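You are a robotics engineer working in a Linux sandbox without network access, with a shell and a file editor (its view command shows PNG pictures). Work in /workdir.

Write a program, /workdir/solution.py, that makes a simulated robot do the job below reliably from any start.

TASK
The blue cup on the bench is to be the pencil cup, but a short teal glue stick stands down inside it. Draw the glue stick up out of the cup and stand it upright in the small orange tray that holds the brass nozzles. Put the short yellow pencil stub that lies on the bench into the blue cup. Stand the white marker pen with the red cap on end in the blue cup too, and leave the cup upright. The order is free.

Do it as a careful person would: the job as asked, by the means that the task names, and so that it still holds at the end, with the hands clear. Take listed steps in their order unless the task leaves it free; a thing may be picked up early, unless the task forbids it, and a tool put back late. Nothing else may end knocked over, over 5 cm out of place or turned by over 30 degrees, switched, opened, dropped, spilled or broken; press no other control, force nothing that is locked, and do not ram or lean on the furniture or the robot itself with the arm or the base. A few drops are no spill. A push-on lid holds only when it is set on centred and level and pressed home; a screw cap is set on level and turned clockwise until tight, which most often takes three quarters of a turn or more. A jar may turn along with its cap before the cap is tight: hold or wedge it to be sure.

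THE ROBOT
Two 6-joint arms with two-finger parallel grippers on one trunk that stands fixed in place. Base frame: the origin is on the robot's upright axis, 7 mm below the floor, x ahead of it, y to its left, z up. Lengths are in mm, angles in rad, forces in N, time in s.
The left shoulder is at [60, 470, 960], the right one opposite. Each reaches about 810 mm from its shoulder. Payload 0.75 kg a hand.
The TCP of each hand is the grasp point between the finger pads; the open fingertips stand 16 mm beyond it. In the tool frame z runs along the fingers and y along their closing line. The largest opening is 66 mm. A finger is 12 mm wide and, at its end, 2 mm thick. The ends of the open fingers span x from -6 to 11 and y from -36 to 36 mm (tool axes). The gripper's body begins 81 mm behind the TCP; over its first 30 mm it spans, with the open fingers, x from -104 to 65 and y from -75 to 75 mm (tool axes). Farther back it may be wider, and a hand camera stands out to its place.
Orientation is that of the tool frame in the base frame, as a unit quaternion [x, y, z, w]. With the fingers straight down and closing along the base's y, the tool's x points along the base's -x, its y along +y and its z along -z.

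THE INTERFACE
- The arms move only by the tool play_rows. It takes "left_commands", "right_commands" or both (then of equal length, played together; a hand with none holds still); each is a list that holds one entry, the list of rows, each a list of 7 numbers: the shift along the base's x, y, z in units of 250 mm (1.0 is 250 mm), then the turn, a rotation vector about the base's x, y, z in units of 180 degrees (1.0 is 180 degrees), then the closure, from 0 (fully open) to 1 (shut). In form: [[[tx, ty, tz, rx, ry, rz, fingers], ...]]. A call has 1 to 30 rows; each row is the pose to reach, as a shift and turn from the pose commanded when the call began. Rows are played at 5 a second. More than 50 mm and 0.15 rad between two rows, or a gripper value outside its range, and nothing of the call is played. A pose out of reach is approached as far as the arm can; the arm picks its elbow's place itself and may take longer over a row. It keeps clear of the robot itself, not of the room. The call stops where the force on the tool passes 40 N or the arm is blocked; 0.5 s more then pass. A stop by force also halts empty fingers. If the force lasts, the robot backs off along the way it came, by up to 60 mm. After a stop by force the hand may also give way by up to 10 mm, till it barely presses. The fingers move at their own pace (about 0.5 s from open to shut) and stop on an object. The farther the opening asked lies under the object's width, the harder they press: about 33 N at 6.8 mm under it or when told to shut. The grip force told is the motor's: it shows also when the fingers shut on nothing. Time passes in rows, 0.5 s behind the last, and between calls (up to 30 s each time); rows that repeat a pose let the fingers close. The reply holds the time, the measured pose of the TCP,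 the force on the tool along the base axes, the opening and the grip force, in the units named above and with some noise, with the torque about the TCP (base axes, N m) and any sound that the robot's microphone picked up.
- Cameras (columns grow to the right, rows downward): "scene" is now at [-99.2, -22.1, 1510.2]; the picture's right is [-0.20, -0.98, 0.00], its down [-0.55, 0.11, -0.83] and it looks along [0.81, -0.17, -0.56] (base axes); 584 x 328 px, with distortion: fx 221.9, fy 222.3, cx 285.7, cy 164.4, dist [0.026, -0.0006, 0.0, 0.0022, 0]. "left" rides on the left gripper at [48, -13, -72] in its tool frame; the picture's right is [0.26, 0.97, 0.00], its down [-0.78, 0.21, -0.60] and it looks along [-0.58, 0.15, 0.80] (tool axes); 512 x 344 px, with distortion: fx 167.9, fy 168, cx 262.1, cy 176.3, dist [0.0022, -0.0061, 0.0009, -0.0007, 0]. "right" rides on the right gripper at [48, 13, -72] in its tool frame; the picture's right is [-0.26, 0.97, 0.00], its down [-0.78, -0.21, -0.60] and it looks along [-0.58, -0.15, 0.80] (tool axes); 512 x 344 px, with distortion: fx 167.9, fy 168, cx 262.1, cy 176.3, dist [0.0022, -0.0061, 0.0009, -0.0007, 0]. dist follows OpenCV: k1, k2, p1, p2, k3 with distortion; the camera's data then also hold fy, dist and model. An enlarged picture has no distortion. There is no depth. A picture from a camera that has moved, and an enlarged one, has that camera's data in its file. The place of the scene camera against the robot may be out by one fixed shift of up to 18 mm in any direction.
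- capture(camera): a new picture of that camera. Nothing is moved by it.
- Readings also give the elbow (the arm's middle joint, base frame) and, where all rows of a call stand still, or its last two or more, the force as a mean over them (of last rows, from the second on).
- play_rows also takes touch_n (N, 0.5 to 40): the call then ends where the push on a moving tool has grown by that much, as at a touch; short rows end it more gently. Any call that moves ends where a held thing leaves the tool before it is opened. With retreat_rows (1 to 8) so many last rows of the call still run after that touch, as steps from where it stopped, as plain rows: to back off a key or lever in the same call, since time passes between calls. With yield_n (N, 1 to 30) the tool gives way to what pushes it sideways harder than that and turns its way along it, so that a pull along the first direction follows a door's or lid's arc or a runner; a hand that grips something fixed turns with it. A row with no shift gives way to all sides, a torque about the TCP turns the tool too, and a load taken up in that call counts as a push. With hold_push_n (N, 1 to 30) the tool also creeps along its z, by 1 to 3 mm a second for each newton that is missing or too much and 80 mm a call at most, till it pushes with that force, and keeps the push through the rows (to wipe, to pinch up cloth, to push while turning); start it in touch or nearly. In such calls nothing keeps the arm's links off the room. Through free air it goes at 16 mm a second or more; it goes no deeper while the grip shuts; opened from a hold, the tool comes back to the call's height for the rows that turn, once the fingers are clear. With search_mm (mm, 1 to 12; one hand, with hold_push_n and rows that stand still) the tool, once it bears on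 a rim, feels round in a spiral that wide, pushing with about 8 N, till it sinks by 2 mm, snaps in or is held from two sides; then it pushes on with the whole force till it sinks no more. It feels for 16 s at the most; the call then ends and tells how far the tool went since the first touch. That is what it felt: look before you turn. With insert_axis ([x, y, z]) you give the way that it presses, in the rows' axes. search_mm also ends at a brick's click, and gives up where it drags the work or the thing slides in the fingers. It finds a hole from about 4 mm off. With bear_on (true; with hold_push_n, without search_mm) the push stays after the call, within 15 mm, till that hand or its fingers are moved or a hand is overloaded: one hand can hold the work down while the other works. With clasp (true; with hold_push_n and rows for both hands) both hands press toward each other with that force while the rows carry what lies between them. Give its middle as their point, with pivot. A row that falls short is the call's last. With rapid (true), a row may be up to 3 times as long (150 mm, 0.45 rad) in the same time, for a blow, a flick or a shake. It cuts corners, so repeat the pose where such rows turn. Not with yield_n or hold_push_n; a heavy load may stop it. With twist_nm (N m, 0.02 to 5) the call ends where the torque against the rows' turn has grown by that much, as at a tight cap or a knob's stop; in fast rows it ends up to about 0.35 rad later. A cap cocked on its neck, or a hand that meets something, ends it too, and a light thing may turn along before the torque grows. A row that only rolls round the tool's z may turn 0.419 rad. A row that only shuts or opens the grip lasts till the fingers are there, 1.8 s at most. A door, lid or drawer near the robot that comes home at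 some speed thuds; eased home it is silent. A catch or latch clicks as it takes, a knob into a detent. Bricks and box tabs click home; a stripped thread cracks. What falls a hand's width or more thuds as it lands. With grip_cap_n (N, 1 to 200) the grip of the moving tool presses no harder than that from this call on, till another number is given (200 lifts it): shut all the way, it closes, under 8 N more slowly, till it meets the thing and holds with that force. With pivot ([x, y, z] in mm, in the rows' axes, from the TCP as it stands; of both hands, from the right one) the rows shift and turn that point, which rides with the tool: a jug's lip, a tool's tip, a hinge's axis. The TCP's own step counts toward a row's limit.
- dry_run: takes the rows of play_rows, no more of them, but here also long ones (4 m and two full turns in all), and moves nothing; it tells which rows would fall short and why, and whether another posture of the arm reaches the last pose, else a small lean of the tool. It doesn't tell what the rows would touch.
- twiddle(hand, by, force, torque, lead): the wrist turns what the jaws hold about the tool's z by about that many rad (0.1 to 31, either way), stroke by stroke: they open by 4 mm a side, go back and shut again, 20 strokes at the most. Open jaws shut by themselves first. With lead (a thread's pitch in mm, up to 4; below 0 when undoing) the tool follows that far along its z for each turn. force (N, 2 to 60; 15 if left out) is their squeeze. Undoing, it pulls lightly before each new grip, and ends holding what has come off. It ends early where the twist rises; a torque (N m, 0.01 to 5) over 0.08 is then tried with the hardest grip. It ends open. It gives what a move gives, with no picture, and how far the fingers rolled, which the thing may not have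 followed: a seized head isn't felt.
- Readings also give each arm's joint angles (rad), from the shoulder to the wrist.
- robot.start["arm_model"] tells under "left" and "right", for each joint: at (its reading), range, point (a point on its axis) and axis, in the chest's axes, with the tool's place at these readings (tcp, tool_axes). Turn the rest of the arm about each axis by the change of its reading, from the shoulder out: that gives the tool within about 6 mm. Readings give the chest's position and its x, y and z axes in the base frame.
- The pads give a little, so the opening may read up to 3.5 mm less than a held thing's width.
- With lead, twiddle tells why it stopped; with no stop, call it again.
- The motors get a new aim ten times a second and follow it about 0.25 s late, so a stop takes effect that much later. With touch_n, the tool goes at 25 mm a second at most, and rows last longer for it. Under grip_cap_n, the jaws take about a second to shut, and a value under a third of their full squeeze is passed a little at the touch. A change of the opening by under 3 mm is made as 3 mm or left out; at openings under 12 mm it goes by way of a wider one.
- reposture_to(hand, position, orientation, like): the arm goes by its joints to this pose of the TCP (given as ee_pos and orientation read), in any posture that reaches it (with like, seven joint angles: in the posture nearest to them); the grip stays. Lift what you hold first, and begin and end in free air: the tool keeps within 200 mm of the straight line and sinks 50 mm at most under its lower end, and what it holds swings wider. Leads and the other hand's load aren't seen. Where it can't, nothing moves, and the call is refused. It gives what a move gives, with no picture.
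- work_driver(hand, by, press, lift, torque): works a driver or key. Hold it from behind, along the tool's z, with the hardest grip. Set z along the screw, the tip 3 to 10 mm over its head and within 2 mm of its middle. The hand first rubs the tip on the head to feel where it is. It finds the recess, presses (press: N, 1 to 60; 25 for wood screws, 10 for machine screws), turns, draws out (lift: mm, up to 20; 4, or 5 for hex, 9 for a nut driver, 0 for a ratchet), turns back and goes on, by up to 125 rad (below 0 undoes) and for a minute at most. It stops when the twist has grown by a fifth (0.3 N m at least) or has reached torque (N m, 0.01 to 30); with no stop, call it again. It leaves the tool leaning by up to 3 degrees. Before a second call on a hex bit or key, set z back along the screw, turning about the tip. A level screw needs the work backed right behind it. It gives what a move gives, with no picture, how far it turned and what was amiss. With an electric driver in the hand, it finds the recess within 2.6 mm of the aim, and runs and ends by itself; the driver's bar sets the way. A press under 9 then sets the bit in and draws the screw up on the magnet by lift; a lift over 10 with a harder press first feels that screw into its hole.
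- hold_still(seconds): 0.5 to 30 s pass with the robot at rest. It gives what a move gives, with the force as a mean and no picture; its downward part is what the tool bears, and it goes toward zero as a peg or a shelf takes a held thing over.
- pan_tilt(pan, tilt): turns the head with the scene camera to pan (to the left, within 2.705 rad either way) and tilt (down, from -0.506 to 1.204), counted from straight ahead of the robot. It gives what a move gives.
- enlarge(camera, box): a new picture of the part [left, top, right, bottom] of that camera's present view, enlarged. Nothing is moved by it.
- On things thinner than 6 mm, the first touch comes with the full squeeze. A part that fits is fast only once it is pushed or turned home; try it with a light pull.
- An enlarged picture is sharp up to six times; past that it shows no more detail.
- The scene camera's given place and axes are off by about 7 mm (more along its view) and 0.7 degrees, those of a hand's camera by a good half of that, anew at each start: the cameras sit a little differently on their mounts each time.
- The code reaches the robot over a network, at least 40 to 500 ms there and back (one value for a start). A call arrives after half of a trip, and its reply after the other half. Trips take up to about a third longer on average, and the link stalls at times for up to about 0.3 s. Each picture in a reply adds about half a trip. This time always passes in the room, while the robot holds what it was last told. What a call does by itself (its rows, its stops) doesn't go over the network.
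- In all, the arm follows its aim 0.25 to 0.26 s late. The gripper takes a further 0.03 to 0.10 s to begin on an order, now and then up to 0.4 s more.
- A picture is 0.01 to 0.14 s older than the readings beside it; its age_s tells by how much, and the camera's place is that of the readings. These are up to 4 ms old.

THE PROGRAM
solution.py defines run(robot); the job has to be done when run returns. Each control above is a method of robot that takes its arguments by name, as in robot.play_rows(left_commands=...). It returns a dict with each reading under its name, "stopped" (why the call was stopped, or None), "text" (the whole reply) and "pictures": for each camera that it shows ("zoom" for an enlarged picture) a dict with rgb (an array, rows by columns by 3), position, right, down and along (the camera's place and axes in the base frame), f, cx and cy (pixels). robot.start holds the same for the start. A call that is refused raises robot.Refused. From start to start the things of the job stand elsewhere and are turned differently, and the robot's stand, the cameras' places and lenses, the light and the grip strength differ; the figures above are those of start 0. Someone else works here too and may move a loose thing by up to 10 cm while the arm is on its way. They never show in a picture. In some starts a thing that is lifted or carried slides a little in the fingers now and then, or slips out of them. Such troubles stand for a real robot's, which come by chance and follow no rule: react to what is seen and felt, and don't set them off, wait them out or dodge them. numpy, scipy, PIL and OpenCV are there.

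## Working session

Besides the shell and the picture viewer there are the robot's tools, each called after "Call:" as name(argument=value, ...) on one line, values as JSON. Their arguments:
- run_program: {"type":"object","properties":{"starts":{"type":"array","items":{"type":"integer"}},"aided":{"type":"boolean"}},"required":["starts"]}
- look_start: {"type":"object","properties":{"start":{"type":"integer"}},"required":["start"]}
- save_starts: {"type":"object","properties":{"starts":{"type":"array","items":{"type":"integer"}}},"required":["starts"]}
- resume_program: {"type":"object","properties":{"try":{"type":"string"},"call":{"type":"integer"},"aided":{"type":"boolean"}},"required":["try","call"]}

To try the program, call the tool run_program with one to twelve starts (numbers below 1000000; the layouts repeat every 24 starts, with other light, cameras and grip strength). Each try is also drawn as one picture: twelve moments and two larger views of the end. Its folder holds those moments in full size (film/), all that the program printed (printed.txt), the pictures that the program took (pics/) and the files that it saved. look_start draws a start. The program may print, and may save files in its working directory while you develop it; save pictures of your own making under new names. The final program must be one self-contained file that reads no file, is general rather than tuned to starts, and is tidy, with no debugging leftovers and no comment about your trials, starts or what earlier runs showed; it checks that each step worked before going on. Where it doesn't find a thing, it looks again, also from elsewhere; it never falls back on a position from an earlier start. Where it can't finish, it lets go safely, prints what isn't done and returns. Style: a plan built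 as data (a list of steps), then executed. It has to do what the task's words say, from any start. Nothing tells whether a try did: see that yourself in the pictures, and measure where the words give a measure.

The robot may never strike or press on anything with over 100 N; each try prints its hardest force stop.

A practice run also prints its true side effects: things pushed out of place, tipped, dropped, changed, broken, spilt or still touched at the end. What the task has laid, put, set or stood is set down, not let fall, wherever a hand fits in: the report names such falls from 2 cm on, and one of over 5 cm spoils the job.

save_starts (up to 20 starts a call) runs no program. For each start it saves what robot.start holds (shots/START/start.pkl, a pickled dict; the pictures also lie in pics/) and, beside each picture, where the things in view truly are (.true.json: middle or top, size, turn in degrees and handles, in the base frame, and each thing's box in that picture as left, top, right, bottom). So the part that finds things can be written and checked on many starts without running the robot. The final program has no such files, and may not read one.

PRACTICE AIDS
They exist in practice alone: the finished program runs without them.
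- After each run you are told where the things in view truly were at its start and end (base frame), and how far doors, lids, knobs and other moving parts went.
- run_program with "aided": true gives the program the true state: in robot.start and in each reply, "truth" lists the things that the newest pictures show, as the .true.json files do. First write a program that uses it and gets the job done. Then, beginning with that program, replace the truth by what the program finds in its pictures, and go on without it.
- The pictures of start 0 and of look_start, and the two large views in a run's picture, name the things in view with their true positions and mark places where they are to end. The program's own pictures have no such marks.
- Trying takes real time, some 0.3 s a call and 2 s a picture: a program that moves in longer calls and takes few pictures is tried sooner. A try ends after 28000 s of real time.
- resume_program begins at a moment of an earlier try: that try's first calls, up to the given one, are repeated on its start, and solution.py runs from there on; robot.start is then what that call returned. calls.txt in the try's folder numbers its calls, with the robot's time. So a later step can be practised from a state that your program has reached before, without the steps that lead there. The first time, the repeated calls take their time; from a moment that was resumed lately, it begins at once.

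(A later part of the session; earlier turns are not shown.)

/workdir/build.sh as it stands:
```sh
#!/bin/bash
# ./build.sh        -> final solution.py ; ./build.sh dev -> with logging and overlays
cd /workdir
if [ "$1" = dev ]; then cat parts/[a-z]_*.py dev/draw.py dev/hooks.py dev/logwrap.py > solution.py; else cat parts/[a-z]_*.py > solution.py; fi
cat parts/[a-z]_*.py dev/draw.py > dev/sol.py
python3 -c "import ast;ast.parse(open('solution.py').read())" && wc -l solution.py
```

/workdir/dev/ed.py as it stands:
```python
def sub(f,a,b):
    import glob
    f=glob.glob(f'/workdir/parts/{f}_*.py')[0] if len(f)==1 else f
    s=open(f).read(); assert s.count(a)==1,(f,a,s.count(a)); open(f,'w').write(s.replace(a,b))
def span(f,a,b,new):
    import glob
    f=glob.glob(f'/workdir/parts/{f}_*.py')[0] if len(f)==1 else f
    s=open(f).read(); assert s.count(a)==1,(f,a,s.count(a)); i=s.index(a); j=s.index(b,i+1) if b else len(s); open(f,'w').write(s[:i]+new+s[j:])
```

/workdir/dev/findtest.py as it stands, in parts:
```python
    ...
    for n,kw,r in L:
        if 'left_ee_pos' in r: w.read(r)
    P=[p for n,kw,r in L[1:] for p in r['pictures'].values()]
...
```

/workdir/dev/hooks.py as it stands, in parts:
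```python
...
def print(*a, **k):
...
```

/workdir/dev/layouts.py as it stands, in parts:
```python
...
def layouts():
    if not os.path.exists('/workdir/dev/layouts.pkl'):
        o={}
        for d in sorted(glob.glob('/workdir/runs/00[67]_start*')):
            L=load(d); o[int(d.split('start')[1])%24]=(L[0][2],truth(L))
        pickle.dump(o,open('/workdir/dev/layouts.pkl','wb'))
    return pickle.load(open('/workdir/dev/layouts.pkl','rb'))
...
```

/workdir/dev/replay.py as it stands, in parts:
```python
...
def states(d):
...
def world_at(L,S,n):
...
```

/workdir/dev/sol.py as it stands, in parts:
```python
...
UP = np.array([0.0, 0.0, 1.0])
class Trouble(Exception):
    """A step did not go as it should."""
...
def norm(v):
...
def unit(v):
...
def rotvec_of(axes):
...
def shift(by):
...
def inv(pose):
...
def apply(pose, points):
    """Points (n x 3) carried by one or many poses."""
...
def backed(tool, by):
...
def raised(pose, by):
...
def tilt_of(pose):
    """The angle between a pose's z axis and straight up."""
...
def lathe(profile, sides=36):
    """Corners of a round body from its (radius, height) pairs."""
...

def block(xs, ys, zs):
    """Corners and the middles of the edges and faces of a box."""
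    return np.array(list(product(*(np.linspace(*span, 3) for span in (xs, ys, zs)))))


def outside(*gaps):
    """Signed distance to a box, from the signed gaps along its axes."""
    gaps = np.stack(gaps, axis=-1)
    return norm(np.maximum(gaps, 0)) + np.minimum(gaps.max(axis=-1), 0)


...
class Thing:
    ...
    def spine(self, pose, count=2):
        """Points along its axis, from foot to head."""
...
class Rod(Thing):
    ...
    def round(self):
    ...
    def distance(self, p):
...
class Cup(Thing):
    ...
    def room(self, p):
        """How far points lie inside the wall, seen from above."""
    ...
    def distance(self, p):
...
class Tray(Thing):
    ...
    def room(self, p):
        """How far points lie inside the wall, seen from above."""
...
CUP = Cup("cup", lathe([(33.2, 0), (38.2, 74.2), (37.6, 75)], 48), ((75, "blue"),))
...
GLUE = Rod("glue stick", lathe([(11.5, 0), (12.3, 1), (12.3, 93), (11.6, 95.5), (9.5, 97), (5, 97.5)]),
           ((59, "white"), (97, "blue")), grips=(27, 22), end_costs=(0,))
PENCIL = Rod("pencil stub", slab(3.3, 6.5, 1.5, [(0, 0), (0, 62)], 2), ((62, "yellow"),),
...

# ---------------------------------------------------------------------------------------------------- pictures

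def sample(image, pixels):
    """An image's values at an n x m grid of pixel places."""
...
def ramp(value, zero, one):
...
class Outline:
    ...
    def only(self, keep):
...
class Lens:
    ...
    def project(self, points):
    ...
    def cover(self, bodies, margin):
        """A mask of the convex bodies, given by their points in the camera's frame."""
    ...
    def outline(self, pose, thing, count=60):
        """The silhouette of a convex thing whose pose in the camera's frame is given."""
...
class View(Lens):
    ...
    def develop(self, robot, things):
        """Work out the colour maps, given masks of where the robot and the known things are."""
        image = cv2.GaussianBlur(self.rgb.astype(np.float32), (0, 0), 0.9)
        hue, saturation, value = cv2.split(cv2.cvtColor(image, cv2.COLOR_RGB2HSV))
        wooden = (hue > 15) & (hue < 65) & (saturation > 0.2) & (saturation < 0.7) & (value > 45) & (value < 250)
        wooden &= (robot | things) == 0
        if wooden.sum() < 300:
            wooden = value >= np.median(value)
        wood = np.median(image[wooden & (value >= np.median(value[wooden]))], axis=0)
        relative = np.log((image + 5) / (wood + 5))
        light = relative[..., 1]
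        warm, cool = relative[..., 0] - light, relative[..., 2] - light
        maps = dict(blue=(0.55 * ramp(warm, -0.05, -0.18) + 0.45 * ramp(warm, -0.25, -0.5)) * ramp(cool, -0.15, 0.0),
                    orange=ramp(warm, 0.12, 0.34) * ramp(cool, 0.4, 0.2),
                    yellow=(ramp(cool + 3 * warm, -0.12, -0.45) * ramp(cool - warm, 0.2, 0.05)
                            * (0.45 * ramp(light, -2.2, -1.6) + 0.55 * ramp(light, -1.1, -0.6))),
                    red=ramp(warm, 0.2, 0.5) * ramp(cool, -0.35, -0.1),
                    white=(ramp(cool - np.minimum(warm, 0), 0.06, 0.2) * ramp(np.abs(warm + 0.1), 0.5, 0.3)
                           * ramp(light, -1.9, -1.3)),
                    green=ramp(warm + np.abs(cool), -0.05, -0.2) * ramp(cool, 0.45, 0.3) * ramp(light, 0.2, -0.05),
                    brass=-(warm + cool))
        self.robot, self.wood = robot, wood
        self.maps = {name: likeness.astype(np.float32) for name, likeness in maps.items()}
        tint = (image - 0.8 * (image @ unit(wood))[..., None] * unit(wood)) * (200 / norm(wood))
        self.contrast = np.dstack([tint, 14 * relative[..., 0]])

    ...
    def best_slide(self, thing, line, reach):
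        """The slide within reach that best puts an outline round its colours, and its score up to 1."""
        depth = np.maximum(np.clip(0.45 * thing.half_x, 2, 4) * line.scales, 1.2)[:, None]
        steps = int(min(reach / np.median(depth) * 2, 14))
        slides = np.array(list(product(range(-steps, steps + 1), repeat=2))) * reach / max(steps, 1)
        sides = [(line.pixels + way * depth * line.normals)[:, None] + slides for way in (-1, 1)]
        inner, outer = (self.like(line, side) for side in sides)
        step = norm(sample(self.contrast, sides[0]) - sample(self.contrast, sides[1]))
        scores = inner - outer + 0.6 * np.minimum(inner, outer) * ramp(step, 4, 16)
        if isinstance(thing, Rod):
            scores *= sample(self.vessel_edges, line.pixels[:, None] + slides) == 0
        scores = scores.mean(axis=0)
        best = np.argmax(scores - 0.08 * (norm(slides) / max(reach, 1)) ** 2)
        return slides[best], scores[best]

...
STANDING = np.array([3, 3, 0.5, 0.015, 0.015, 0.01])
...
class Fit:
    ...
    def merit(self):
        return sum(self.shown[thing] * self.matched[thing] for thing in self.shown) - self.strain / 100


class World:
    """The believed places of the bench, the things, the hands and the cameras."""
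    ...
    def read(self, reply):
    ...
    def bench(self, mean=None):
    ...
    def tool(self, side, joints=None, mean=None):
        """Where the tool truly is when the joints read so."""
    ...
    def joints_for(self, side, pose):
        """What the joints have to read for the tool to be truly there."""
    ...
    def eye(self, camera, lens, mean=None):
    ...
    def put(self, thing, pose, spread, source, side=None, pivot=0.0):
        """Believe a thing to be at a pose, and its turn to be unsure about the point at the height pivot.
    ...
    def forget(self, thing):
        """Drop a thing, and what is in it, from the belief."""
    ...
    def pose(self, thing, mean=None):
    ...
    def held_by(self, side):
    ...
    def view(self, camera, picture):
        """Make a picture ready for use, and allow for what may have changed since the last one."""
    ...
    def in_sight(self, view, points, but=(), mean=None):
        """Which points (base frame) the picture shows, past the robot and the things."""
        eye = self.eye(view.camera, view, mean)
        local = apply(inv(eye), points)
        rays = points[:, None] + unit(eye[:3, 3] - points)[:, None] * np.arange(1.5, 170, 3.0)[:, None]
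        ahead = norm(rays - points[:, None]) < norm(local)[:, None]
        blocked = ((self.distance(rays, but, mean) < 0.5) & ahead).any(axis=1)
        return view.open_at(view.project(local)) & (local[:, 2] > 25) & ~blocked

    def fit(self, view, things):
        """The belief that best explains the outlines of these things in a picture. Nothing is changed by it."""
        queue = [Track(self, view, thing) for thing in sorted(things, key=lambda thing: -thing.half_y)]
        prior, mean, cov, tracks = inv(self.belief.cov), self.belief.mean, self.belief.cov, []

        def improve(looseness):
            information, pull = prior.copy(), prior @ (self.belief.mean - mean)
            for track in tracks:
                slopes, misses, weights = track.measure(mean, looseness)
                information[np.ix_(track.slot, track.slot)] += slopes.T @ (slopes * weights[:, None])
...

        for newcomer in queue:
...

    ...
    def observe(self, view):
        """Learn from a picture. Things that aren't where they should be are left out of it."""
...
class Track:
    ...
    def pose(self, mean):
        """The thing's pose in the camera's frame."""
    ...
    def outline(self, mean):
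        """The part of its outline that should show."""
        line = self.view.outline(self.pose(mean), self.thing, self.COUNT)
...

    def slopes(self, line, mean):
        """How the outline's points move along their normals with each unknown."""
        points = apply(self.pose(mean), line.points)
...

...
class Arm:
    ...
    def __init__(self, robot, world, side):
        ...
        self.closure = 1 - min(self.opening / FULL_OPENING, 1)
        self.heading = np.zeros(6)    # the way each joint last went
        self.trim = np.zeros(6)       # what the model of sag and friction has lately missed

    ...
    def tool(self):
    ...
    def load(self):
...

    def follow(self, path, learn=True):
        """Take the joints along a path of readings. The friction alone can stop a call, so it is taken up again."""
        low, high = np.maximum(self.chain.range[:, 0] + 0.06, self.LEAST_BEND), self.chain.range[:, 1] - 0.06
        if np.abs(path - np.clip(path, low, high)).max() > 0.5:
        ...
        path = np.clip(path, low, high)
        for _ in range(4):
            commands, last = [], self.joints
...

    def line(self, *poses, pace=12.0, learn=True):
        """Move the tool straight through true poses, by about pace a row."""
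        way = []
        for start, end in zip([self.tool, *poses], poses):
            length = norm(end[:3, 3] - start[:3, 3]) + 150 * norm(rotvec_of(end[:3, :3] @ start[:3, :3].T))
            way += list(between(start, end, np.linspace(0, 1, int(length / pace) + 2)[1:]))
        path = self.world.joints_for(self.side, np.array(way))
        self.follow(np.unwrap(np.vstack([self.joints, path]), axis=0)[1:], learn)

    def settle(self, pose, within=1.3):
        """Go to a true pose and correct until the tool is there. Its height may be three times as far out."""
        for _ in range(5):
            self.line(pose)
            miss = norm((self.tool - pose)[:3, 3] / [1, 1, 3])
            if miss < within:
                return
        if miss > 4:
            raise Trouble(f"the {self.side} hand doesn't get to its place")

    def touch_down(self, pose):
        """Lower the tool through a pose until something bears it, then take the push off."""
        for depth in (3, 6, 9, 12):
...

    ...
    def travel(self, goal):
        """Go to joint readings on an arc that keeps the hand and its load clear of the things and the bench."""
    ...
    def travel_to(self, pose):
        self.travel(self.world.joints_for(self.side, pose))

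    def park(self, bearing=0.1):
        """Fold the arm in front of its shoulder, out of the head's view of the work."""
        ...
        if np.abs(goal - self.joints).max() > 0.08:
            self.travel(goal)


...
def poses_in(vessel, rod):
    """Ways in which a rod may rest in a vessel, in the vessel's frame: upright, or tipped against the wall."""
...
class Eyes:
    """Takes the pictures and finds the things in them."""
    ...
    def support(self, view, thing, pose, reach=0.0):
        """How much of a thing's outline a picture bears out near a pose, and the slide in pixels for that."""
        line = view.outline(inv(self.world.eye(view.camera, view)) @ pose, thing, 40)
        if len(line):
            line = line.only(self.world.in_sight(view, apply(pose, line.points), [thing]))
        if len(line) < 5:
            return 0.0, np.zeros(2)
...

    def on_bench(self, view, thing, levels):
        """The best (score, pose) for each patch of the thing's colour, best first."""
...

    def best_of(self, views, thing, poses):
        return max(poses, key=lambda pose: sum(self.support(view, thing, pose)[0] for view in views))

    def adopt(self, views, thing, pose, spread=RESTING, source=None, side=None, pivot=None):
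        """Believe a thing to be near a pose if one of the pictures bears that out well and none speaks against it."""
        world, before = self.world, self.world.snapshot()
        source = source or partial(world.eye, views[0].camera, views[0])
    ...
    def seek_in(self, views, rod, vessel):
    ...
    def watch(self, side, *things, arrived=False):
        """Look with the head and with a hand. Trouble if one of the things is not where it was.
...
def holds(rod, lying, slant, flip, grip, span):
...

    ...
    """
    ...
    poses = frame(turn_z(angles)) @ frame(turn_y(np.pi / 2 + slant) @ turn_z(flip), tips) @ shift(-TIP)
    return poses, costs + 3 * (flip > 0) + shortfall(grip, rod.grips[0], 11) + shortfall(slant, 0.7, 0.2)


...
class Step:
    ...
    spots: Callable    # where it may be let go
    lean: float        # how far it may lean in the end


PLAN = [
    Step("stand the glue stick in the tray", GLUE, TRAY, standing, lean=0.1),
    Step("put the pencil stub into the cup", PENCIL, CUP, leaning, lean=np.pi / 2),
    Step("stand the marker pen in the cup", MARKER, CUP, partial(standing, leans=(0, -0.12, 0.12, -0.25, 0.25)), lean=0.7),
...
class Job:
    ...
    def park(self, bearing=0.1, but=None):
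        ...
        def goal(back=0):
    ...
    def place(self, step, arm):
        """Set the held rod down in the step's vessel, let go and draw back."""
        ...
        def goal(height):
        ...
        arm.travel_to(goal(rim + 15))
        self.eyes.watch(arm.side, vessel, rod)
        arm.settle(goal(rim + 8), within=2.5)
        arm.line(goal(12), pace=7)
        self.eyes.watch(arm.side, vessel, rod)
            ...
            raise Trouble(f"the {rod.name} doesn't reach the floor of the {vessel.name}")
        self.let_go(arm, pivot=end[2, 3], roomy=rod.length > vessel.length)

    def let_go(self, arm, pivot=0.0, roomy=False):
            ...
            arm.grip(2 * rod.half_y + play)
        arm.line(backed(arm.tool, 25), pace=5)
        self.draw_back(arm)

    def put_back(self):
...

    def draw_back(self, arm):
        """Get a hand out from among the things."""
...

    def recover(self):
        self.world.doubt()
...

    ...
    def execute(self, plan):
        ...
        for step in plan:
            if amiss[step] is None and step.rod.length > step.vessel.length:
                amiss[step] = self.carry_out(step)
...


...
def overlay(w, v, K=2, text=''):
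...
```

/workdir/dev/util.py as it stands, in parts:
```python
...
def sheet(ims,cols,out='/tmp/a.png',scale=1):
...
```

View /tmp/a.png

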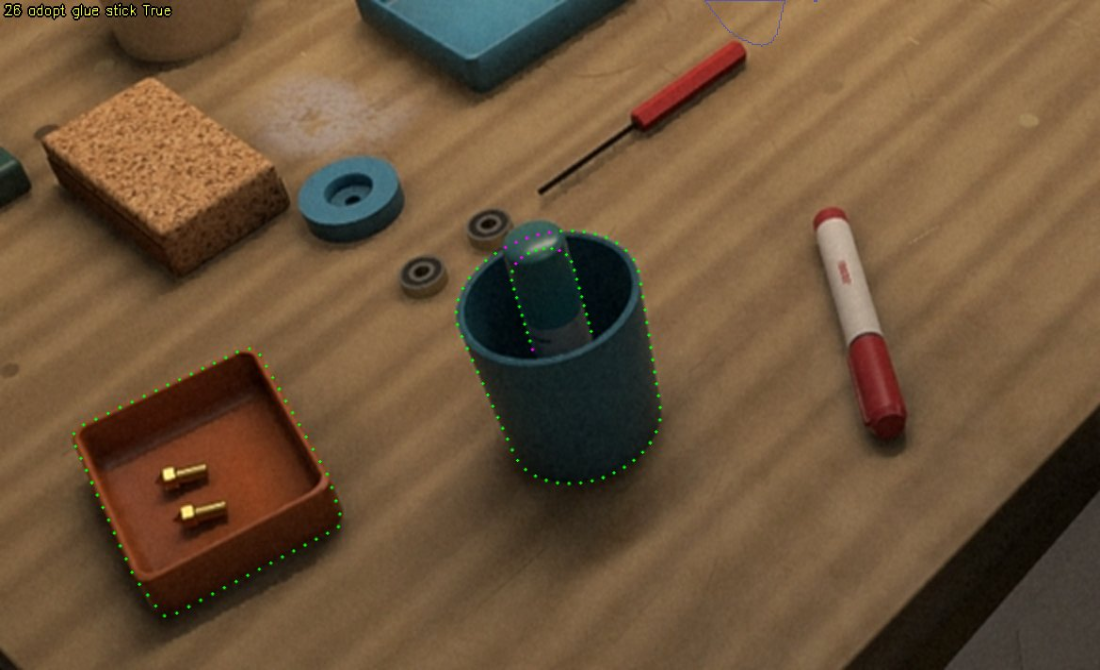

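```bash
cd /workdir && cat > dev/gluecases.py <<'E'
"""cache: for each run, (world, scene view, hand view) at the first arrival over the glue stick"""
import sys; sys.path.insert(0,'/workdir/dev')
from replay import *
import re
def cases(pats=('014_*','016_*')):
    for d in sorted(sum((glob.glob('/workdir/runs/'+p) for p in pats),[])):
        f=d+'/gluecase.pkl'
        if not os.path.exists(f):
            L=load(d); S=states(d); n=int(re.search(r'\[(\d+)\] obs (left|right)',open(d+'/dbg.txt').read()).group(1))
            m=int(re.search(r'\[(\d+)\] adopt glue stick True',open(d+'/dbg.txt').read()).group(1))
            ks=(m,n-1,n); pickle.dump(({k:L[k] for k in (0,*ks)},{k:S[k] for k in ks},ks),open(f,'wb'))
        yield d.split('/')[-1],*pickle.load(open(f,'rb'))
E
cat > /tmp/t.py <<'E'
import sys; sys.path.insert(0,'dev')
from gluecases import *
from sol import *
np.set_printoptions(precision=1,suppress=True,linewidth=200,sign=' ')
for name,L,S,ks in cases():
    out=name[-2:]
    for k in (ks[0],ks[2]):
        w,v=world_at(L,S,k); w.forget(GLUE); w.observe(v)
        c=inv(w.eye(v.camera,v))@w.pose(CUP)
        im=cv2.GaussianBlur(v.rgb.astype(np.float32),(0,0),.9); r=np.log((im+5)/(v.wood+5)); F=np.dstack([r[...,0]-r[...,1],r[...,2]-r[...,1],r[...,1]])
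        cap=v.cover([apply(c,lathe([(8,78),(8,100)]))],0); whole=v.cover([apply(c,lathe([(16,9),(16,110)]))],0); mouth=v.cover([apply(c,lathe([(32,75)]))],0)
        out+=f' | cap{np.median(F[cap>0],axis=0)} in{np.median(F[(mouth>0)&(whole==0)],axis=0)}'
    print(out)
E
python3 /tmp/t.py
```

```text
10 | cap[-0.8  0.5 -1.2] in[-1.   0.7 -1.8] | cap[-0.8  0.4 -1.3] in[-1.   0.6 -1.6]
13 | cap[-0.8  0.2 -1.2] in[-1.   0.5 -1.5] | cap[-0.7  0.3 -1.3] in[-0.9  0.5 -1.5]
14 | cap[-0.8  0.5 -1.4] in[-1.3  0.7 -1.8] | cap[-0.7  0.3 -1.4] in[-1.1  0.5 -1.7]
15 | cap[-0.9  0.4 -1.2] in[-1.   0.6 -1.7] | cap[-0.8  0.4 -1.3] in[-1.   0.7 -1.8]
16 | cap[-1.   0.4 -1.2] in[-1.   0.6 -1.8] | cap[-0.9  0.4 -1.3] in[-1.   0.6 -1.6]
17 | cap[-1.   0.4 -1.2] in[-1.3  0.7 -1.7] | cap[-0.8  0.4 -1.4] in[-1.1  0.7 -1.5]
18 | cap[-1.1  0.5 -1.3] in[-1.1  0.7 -1.8] | cap[-0.8  0.4 -1.3] in[-1.   0.6 -1.5]
t5 | cap[-0.9  0.3 -1.3] in[-1.1  0.6 -1.6] | cap[-0.9  0.3 -1.4] in[-1.   0.6 -1.5]Traceback (most recent call last):
  File "/tmp/t.py", line 5, in <module>
    for name,L,S,ks in cases():
                       ~~~~~^^
  File "/workdir/dev/gluecases.py", line 11, in cases
    ks=(m,n-1,n); pickle.dump(({k:L[k] for k in (0,*ks)},{k:S[k] for k in ks},ks),open(f,'wb'))
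                                                            ~^^^
KeyError: 37
```

```bash
cd /workdir && python3 - <<'E'
import sys; sys.path.insert(0,'dev')
from ed import *
sub('dev/gluecases.py','ks=(m,n-1,n);','ks=(m,max(k for k in S if k<n),n);')
sub('d','''        return sum(self.shown[thing] * self.matched[thing] for thing in self.shown) - self.strain / 100''','''        return sum(self.shown[thing] * (self.matched[thing] - 0.5) for thing in self.shown) - self.strain / 200''')
sub('d','''        rays = points[:, None] + unit(eye[:3, 3] - points)[:, None] * np.arange(1.5, 170, 3.0)[:, None]
        ahead = norm(rays - points[:, None]) < norm(local)[:, None]
        blocked = ((self.distance(rays, but, mean) < 0.5) & ahead).any(axis=1)
''','''        shares = np.minimum(np.arange(1.5, 170, 3.0) / norm(local)[:, None], 1)
        if self.held_by(view.camera) not in (None, *but):
            shares = np.c_[shares, np.maximum(1 - shares[:, 20::2], shares[:, :1])]
        rays = points[:, None] + shares[..., None] * (eye[:3, 3] - points)[:, None]
        blocked = (self.distance(rays, but, mean) < 0.5).any(axis=1)
''')
E
./build.sh dev
cat > dev/gluetest.py <<'E'
import sys; sys.path.insert(0,'dev')
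from gluecases import *
from sol import *
def rep(w,e,views):
    ok=e.seek_in(views,GLUE,CUP)
    if not ok: return 'FAIL'
    p=inv(w.pose(CUP))@w.pose(GLUE)
    return f'{norm(GLUE.spine(p)[1][:2]):.0f}/{100*w.fit(views[0],[GLUE]).matched.get(GLUE,0):.0f}'+('T' if tilt_of(p)>.1 else '')
A=[];B=[]
for name,L,S,ks in cases():
    class R: start=L[0][2]
    w,v=world_at(L,S,ks[0]); w.forget(GLUE); w.observe(v); A.append(rep(w,Eyes(R,w),[v]))
    _,vs=world_at(L,S,ks[1]); w,v=world_at(L,S,ks[2]); w.forget(GLUE); w.observe(v); B.append(rep(w,Eyes(R,w),[v,vs]))
print('scene',*A);print('hand ',*B)
C=[]
if not os.path.exists('dev/first.pkl'):
    o=[]
    for d in sorted(glob.glob('runs/00[67]_start*')):
        L=load(d); o.append((L[0][2],[r for n,k,r in L if 'left_ee_pos' in r][-1],[p for n,kw,r in L[1:] for p in r['pictures'].values()][3]))
    pickle.dump(o,open('dev/first.pkl','wb'))
for st,r,p in pickle.load(open('dev/first.pkl','rb')):
    class R: start=st
    w=World(st); w.read(r); e=Eyes(R,w); v=w.view('scene',p); c=e.on_bench(v,CUP,960+np.arange(-130,-50,10)); w.level=c[0][1][2,3]; e.adopt([v],CUP,c[0][1])
    C.append(rep(w,e,[w.view('scene',p)]))
print('first',*C)
E
time python3 dev/gluetest.py
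```

```text
1671 solution.py
scene 1/86 1/94 0/86 0/86 0/86 1/74 1/81 0/94 1/86 19/78 0/86 1/97 0/91 0/83 0/83 1/78
hand  1/83 3/82 1/85 6/79 4/70 1/72 5/94 FAIL FAIL 26/40T 1/86 FAIL 3/97 0/85 0/92 4/83
first 0/89 1/86 1/92 1/77 1/83 0/94 1/86 0/80 0/83 0/92 1/78 1/89 1/83 0/91 1/94 1/94 1/89 1/89 0/86 0/92 0/83 1/83 1/83 0/78
real	0m15.393s
user	0m15.426s
sys	0m0.200s
```

```bash
cd /workdir && cp -r parts /tmp/parts0 && python3 - <<'E'
import sys; sys.path.insert(0,'dev')
from ed import *
sub('b','(97, "blue")','(97, "teal")')
sub('c','''        self.robot, self.wood = robot, wood
''','''        maps["teal"] = maps["blue"] * ramp(cool + 0.3 * warm, 0.6, 0.15)
        self.robot, self.wood = robot, wood
''')
E
./build.sh dev; python3 dev/gluetest.py
python3 - <<'E'
import sys; sys.path.insert(0,'/workdir/dev')
from ed import *
sub('c','np.dstack([tint, 14 * relative[..., 0]])','np.dstack([tint, 14 * relative[..., 0], 20 * cool])')
E
./build.sh dev; python3 dev/gluetest.py
python3 - <<'E'
import sys; sys.path.insert(0,'/workdir/dev')
from ed import *
sub('c','scores *= sample(self.vessel_edges, line.pixels[:, None] + slides) == 0','scores *= 1 - 0.5 * sample(self.vessel_edges, line.pixels[:, None] + slides)')
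E
./build.sh dev; python3 dev/gluetest.py
```

```text
1672 solution.py
scene 1/86 1/94 0/91 1/94 0/89 1/82 1/78 0/94 1/86 19/78 0/89 1/97 0/86 FAIL 17/83 0/78
hand  1/94 3/88 1/82 6/79 1/81 0/89 4/88 2/94 FAIL FAIL 1/91 1/69 3/97 0/94 0/92 4/90
first 0/89 1/86 1/92 1/77 1/83 0/94 1/89 0/83 0/83 0/92 1/78 1/89 1/78 0/91 1/94 1/94 1/86 1/91 0/83 0/92 0/81 1/83 1/83 1/84
1672 solution.py
scene 1/86 1/94 0/89 1/94 0/91 1/82 1/78 0/94 1/86 19/78 0/89 1/97 0/86 FAIL 17/79 0/78
hand  1/92 3/91 1/85 6/79 1/84 0/89 4/88 2/100 FAIL FAIL 1/86 1/71 3/97 0/94 0/92 4/90
first 0/89 1/86 1/92 1/77 1/83 0/94 1/89 2/86 0/83 0/92 1/78 1/89 1/81 0/91 1/94 1/89 1/86 1/91 0/83 0/92 0/83 1/83 1/83 0/84
1672 solution.py
scene 1/86 0/94 0/91 1/94 0/91 1/82 1/78 0/94 1/86 1/86 0/89 1/97 0/86 1/86 0/83 1/80
hand  1/92 3/91 1/90 6/79 1/84 0/91 4/88 2/100 FAIL FAIL 1/86 1/71 0/97 0/91 0/92 1/84
first 1/92 1/86 1/92 1/77 1/83 0/94 1/89 2/86 0/83 0/92 1/78 1/89 1/81 0/91 1/94 1/89 1/86 1/91 0/83 0/92 0/83 1/83 1/83 0/78
```

```bash
cd /workdir && cat > /tmp/t.py <<'E'
import sys; sys.path.insert(0,'dev')
from gluecases import *
from sol import *
ims=[]
for name,L,S,ks in cases(('016_start19','016_start20')):
    class R: start=L[0][2]
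    _,vs=world_at(L,S,ks[1]); w,v=world_at(L,S,ks[2]); w.forget(GLUE); f=w.observe(v); e=Eyes(R,w)
    p=e.best_of([v,vs],GLUE,w.pose(CUP)@poses_in(CUP,GLUE)[0]); print((inv(w.pose(CUP))@p)[:3,3].round())
    w.put(GLUE,w.pose(CUP)@shift(9*UP),STANDING,partial(w.pose,CUP))
    for x in (v,vs):
        f=w.fit(x,[GLUE]); print(f.shown,f.matched)
    c=v.project(apply(inv(w.eye(v.camera,v)),GLUE.spine(w.pose(GLUE),3)))[1].astype(int)
    o=overlay(w,v,4,''); ims.append(o[max(0,c[1]-50)*4:(c[1]+50)*4,(c[0]-50)*4:(c[0]+50)*4])
    m=cv2.resize((np.dstack([v.maps['white'],v.maps['teal'],v.maps['blue']])*255).astype(np.uint8),None,fx=4,fy=4); ims.append(m[max(0,c[1]-50)*4:(c[1]+50)*4,(c[0]-50)*4:(c[0]+50)*4])
sheet(ims,4)
E
python3 /tmp/t.py | sed 's/<sol.Rod object at 0x[0-9a-f]*>//g'
```

```text
[ 10. -15.   9.]
{: 1.0} {: np.float64(0.6833333333333333)}
{: 0.3} {: np.float64(0.8888888888888888)}
[ 5. -5.  9.]
{: 1.0} {: np.float64(0.6333333333333333)}
{: 0.5} {: np.float64(0.7333333333333333)}
```

View /tmp/a.png

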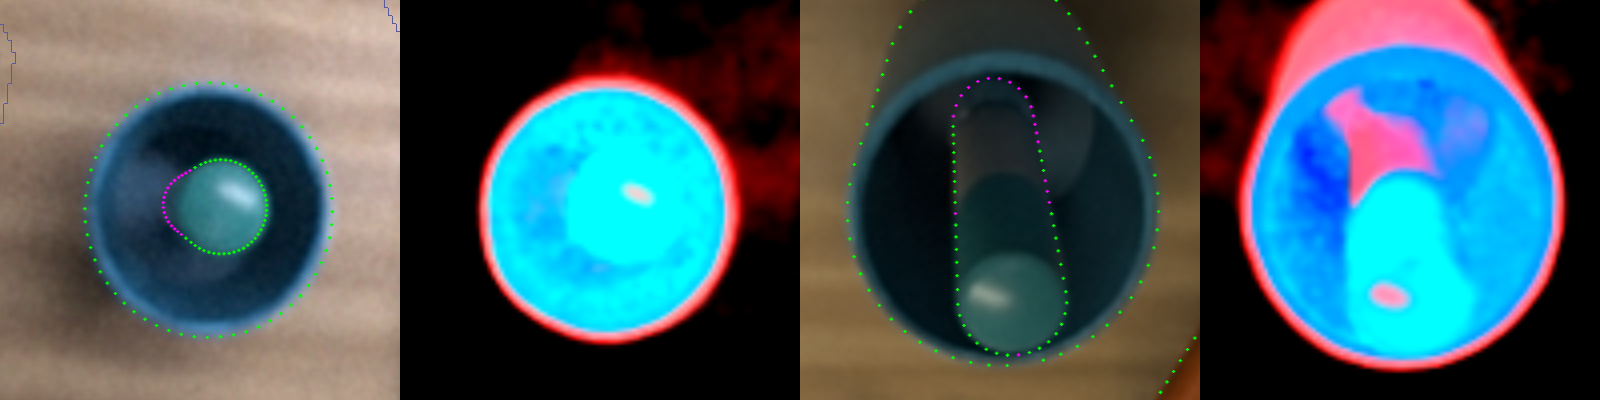

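```bash
cd /workdir && python3 - <<'E'
import sys; sys.path.insert(0,'dev')
from ed import *
sub('d','''    def fit(self, view, things):''','''    def outline(self, view, thing, pose, count, mean=None):
        """The part of a thing's outline that should show at a pose. Deep in the cup, white is lost in the dark."""
        line = view.outline(inv(self.eye(view.camera, view, mean)) @ pose, thing, count)
        if CUP in self.berths:
            inside = apply(inv(self.pose(CUP, mean)) @ pose, line.points)
            line = line.only((line.colours != "white") | (CUP.room(inside) < 0) | (inside[:, 2] > 55))
        return line.only(self.in_sight(view, apply(pose, line.points), [thing], mean)) if len(line) else line

    def fit(self, view, things):''')
span('d','''        """The part of its outline that should show."""''','''
    def slopes(''','''        return self.world.outline(self.view, self.thing, self.world.pose(self.thing, mean), self.COUNT, mean)
''')
sub('f','''        line = view.outline(inv(self.world.eye(view.camera, view)) @ pose, thing, 40)
        if len(line):
            line = line.only(self.world.in_sight(view, apply(pose, line.points), [thing]))
''','''        line = self.world.outline(view, thing, pose, 40)
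''')
E
./build.sh dev; python3 dev/gluetest.py; python3 dev/findtest.py | tail -8
```

```text
1673 solution.py
scene 1/87 1/94 1/94 1/97 1/90 1/87 1/84 0/94 0/87 18/79 1/91 1/97 1/90 1/91 17/83 1/84
hand  1/93 7/90 1/87 6/83 1/87 0/93 1/90 1/100 0/95 2/73 1/83 1/79 3/97 0/90 0/93 4/90
first 0/94 1/90 0/90 1/77 1/87 0/94 1/90 0/87 0/87 0/94 1/81 0/94 1/84 1/90 1/94 1/90 1/90 1/90 0/90 0/94 0/81 1/87 1/90 1/94
('tray', 2) true [(0.73, 47), (0.75, 44)] false [(0.48, 29), (0.4, 37)]
('tray', 4) true [(0.82, 47), (0.83, 39)] false [(0.16, 30), (0.15, 34)]
('marker pen', 2) true [(0.56, 36), (0.57, 26)] false [(0.21, 24), (0.21, 35)]
('marker pen', 5) true [(0.58, 26), (0.63, 34)] false [(0.49, 24), (0.3, 28)]
('pencil stub', 2) true [(0.49, 34), (0.55, 33)] false [(0.3, 35), (0.29, 41)]
('pencil stub', 6) true [(0.62, 37), (0.67, 26)] false [(0.0, 24), (0.0, 25)]
('glue stick', 2) true [(0.0, 44), (0.0, 26)] false [(0.44, 28), (0.43, 24)]
('glue stick', 3) true [(0.0, 29), (0.0, 27)] false [(0.39, 25), (0.38, 38)]
```

```bash
cd /workdir && sed -i 's/(inside\[:, 2\] > 55)/(inside[:, 2] > 44)/' parts/d_world.py && ./build.sh dev && python3 dev/gluetest.py && python3 - <<'E'
import sys; sys.path.insert(0,'dev')
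from ed import *
sub('f','''    def best_of(self, views, thing, poses):
        return max(poses, key=lambda pose: sum(self.support(view, thing, pose)[0] for view in views))
''','''    def best_of(self, views, thing, poses):
        """The pose that the pictures bear out best. In a close call it is the more central one."""
        middles = thing.spine(poses, 3)[:, 1]
        scores = [sum(self.support(view, thing, pose)[0] for view in views) for pose in poses]
        return poses[np.argmax(scores - 0.002 * norm(middles - middles.mean(axis=0)))]
''')
E
./build.sh dev && python3 dev/gluetest.py
```

```text
1673 solution.py
scene 1/86 0/94 0/89 1/94 0/91 1/82 1/78 0/94 0/83 1/86 0/89 1/97 1/88 1/86 0/83 1/80
hand  1/91 3/91 1/92 6/79 1/84 0/89 4/88 2/100 0/93 2/68 1/86 1/71 0/97 0/91 0/94 1/84
first 0/89 1/86 0/89 1/77 1/83 0/94 1/89 2/86 0/83 0/92 1/75 0/92 1/78 0/91 1/94 1/89 1/86 1/91 1/86 0/89 0/83 1/83 1/83 0/84
1676 solution.py
scene 1/86 1/94 0/89 1/94 0/91 1/82 1/78 0/94 0/83 1/86 1/89 1/97 1/88 1/86 0/83 1/80
hand  1/91 3/91 1/92 6/79 1/84 0/89 4/88 2/100 1/93 2/68 1/86 1/71 0/97 0/91 0/94 1/84
first 0/89 1/86 0/89 1/77 1/83 0/94 1/89 2/86 1/83 0/92 1/75 0/92 1/78 0/91 1/94 1/89 1/86 1/91 1/86 0/89 0/83 0/83 1/83 0/84
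```

```bash
cd /workdir && python3 - <<'E'
import sys; sys.path.insert(0,'dev')
from ed import *
span('b','def block(','\n\ndef outside(','''def block(*spans):
    """Points along the edges of a box."""
    points = np.array(list(product(*(np.linspace(*span, int(np.ptp(span) / 13) + 2) for span in spans))))
    return points[(points[..., None] == spans).sum(axis=(1, 2)) >= 2]
''')
sub('g','3 * (flip > 0)','6 * (flip > 0)')
sub('e','''        self.heading = np.zeros(6) ''','''        self.limits = np.maximum(self.chain.range[:, 0] + 0.06, self.LEAST_BEND), self.chain.range[:, 1] - 0.06
        self.heading = np.zeros(6) ''')
span('e','''        low, high = np.maximum(self.chain.range''','''        for _ in range(4):''','''        path = np.clip(path, *self.limits)
''')
sub('e','''    def follow(self''','''    def reach(self, poses):
        """Joint readings for true poses. Where the joints' limits are in the way, the tool tilts about its place."""
        path = self.world.joints_for(self.side, poses)
        if len(poses) > 1:
            path = np.unwrap(np.vstack([self.joints, path]), axis=0)[1:]
        free = (path > self.limits[0]) & (path < self.limits[1])
        for _ in range(12):
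            path = np.clip(path, *self.limits)
            nudged = (path[:, None] + 1e-4 * np.eye(7, 6)).reshape(-1, 6)
            places = self.world.tool(self.side, nudged)[:, :3, 3].reshape(-1, 7, 3)
            misses = poses[:, :3, 3] - places[:, 6]
            if norm(misses).max() < 0.5:
                return path
            slopes = (places[:, :6] - places[:, 6:]) * 1e4 * free[..., None]
            path = path + np.clip((misses[:, None] @ np.linalg.pinv(slopes))[:, 0], -0.1, 0.1)
        raise Trouble(f"the way is out of the {self.side} arm's reach")

    def follow(self''')
sub('e','''        way = []
''','''        way = [self.tool]
''')
sub('e','''        path = self.world.joints_for(self.side, np.array(way))
        self.follow(np.unwrap(np.vstack([self.joints, path]), axis=0)[1:], learn)
''','''        self.follow(self.reach(np.array(way))[1:], learn)
''')
sub('e','''        self.travel(self.world.joints_for(self.side, pose))
''','''        self.travel(self.reach(pose[None])[0])

    def withdraw(self):
        """Get the hand out from among the things."""
        if self.tool[2, 3] < self.world.bench() + 170:
            back = backed(self.tool, 30 if self.load is None else 0)
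            self.line(back, raised(back, 60 if self.load is None else 85))
''')
sub('e','''            self.travel(goal)
''','''            self.withdraw()
            self.travel(goal)
''')
span('e','''        for _ in range(5):
            self.line(pose)''','''
    def touch_down''','''        for _ in range(5):
            self.line(pose)
            miss = norm((self.tool - pose)[:3, 3] / [1, 1, 3])
            if miss < within:
                break
        if miss > 4 or norm(rotvec_of((inv(pose) @ self.tool)[:3, :3])) > 0.08:
            raise Trouble(f"the {self.side} hand doesn't get to its place")
''')
span('h','    def draw_back(','    def recover(','')
sub('h','''        arm.line(backed(arm.tool, 25), pace=5)
        self.draw_back(arm)
''','''        arm.line(backed(arm.tool, 25), pace=5)
        arm.park()
''')
sub('h','''            self.draw_back(arm)
''','''            arm.withdraw()
''')
sub('h','''        self.eyes.watch(arm.side, vessel, rod)
        arm.settle(goal(6))
''','''        self.eyes.watch(arm.side, vessel, *[rod] * step.sticks_out)
        if norm((goal(12) - arm.tool)[:2, 3]) > 8:
            raise Trouble(f"the {rod.name} is off its spot")
        arm.settle(goal(6))
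''')
sub('h','roomy=rod.length > vessel.length','roomy=step.sticks_out')
sub('h','step.rod.length > step.vessel.length:','step.sticks_out:')
sub('h','''    lean: float        # how far it may lean in the end
''','''    lean: float        # how far it may lean in the end

    @property
    def sticks_out(self):
        return self.rod.length > self.vessel.length
''')
E
grep -n "draw_back" parts/* dev/hooks.py; ./build.sh dev; python3 dev/smoke.py 016_start50 | tail -3; python3 dev/plantest.py | awk '{print}' | cut -c1-150
```

```text
1698 solution.py
48 glu: the left hand doesn't get to its place
CRASH TypeError("can't multiply sequence by non-int of type 'numpy.bool'")
smoke reached 97 of 158
24 | l  0.4 u0f0 b45 s  0 e1.16/1.84 | l  4.8 u1f0 b30 s -5 e1.69/0.89 l0.42 z10 | r  4.4 u1f0 b35 s -6 e1.33/1.12 0.2
25 | l  1.3 u0f0 b40 s  0 e1.02/1.09 | r  1.3 u1f0 b35 s  0 e1.44/1.13 l0.30 z10 | r 16.6 u1f0 b15 s 25 e0.81/1.04 0.7
26 | l  0.3 u0f0 b50 s  0 e1.14/1.67 | l  1.2 u0f0 b35 s  0 e1.46/0.99 l0.30 z10 | r  0.9 u0f0 b35 s  0 e1.60/1.06 0.3
27 | l  0.6 u0f0 b45 s  0 e1.08/1.77 | r  1.1 u1f0 b35 s  0 e1.58/1.17 l0.30 z10 | r  1.9 u0f0 b30 s  6 e1.54/1.13 0.2
28 | l  0.2 u0f0 b50 s  0 e1.19/1.74 | l  2.8 u1f0 b35 s  2 e0.84/1.08 l0.30 z10 | r  0.7 u0f0 b35 s  0 e1.32/1.08 0.3
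29 | l  0.6 u0f0 b45 s  0 e1.10/1.42 | l  3.3 u1f0 b35 s  0 e0.93/0.82 l0.30 z10 | r 21.6 u1f0 b15 s-25 e0.68/1.07 1.8
30 | l  0.5 u0f0 b45 s  0 e1.12/1.82 | l 10.8 u1f0 b30 s  7 e1.91/0.81 l0.42 z10 | r  7.0 u1f0 b30 s 13 e0.83/1.02 0.9
31 | l  0.1 u0f0 b50 s  0 e1.24/1.58 | l  2.4 u0f0 b30 s -2 e1.48/1.08 l0.42 z10 | l  4.1 u1f0 b35 s -6 e1.41/1.44 0.2
32 | l  0.4 u0f0 b45 s  0 e1.17/1.89 | r  1.1 u1f0 b35 s  0 e1.38/1.04 l0.30 z10 | r  5.0 u1f0 b30 s  6 e1.77/1.17 0.2
33 | l  0.1 u0f0 b55 s  0 e1.19/1.79 | l  6.4 u0f0 b30 s -2 e2.08/1.15 l0.42 z10 | r  3.9 u0f0 b35 s  0 e1.32/0.76 0.5
34 | l  0.5 u0f0 b45 s  0 e1.11/1.66 | l  7.8 u1f0 b35 s  5 e1.73/0.84 l0.30 z10 | r  4.1 u1f0 b35 s  0 e1.33/1.24 0.2
35 | l  0.4 u0f0 b45 s  0 e1.14/1.61 | l  2.0 u0f0 b35 s  0 e1.35/0.89 l0.30 z10 | r  4.9 u1f0 b30 s  6 e1.57/1.19 0.2
36 | l  0.3 u0f0 b45 s  0 e1.18/1.55 | l  1.5 u0f0 b35 s  0 e1.08/0.95 l0.30 z10 | r  1.1 u0f0 b35 s -6 e1.25/1.06 0.2
37 | l  0.8 u0f0 b40 s  0 e1.09/1.12 | l 10.9 u0f0 b30 s  0 e1.20/0.86 l0.30 z10 | r  9.8 u1f1 b35 s -0 e1.21/1.11 0.3
38 | l  0.2 u0f0 b50 s  0 e1.24/1.88 | l  1.1 u1f0 b35 s  0 e2.06/1.11 l0.30 z10 | r 10.4 u0f0 b20 s-19 e0.72/1.08 0.5
39 | r  0.2 u0f0 b45 s  0 e1.28/1.09 | r  2.1 u0f0 b35 s -2 e0.93/1.08 l0.30 z10 | r  3.5 u0f0 b25 s-13 e1.03/1.16 0.3
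40 | l  0.6 u0f0 b45 s  0 e1.08/1.57 | r  1.1 u1f0 b35 s  0 e1.30/1.09 l0.30 z10 | r  3.8 u1f0 b35 s  0 e1.30/1.36 0.4
41 | l  0.7 u0f0 b45 s  0 e1.08/1.70 | l  4.6 u0f0 b35 s  0 e1.73/0.73 l0.30 z10 | r 10.5 u0f0 b20 s 19 e0.71/1.11 1.1
42 | l  0.6 u0f0 b45 s  0 e1.11/1.56 | l  3.9 u1f0 b35 s  0 e1.95/0.79 l0.30 z10 | r  0.7 u0f0 b35 s  0 e1.57/1.15 0.7
43 | l  0.8 u0f0 b45 s  0 e1.05/1.67 | r  2.9 u0f0 b35 s  0 e0.83/1.00 l0.30 z10 | r  5.9 u1f0 b30 s -6 e1.70/1.10 0.2
44 | r  0.0 u0f0 b75 s  0 e2.14/1.67 | r  1.1 u0f0 b35 s  0 e1.62/2.38 l0.30 z10 | r  0.9 u0f0 b35 s  0 e2.79/1.81 0.2
45 | l  0.5 u0f0 b45 s  0 e1.10/1.66 | r  1.2 u1f0 b35 s  0 e1.40/1.12 l0.30 z10 | r  6.2 u1f0 b35 s-13 e1.33/1.44 0.2
46 | l  0.7 u0f0 b45 s  0 e1.07/1.56 | l  4.7 u0f0 b35 s  0 e1.52/0.73 l0.30 z10 | r  2.9 u0f0 b30 s 13 e0.94/1.12 0.8
47 | l  0.2 u0f0 b50 s  0 e1.24/1.75 | r 12.6 u1f1 b30 s -0 e1.53/0.83 l0.30 z10 | r  0.7 u0f0 b35 s  0 e1.40/1.12 0.6
```

```bash
cd /workdir && python3 - <<'E'
import sys; sys.path.insert(0,'dev')
from ed import *
sub('h','vessel, *[rod] * step.sticks_out)','*((vessel, rod) if step.sticks_out else (vessel,)))')
E
./build.sh dev; python3 dev/smoke.py 016_start50 | tail -3
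```

```text
1698 solution.py
99 pen: the pencil stub doesn't reach the floor of the cup
CRASH KeyError('left')
smoke reached 117 of 158
```

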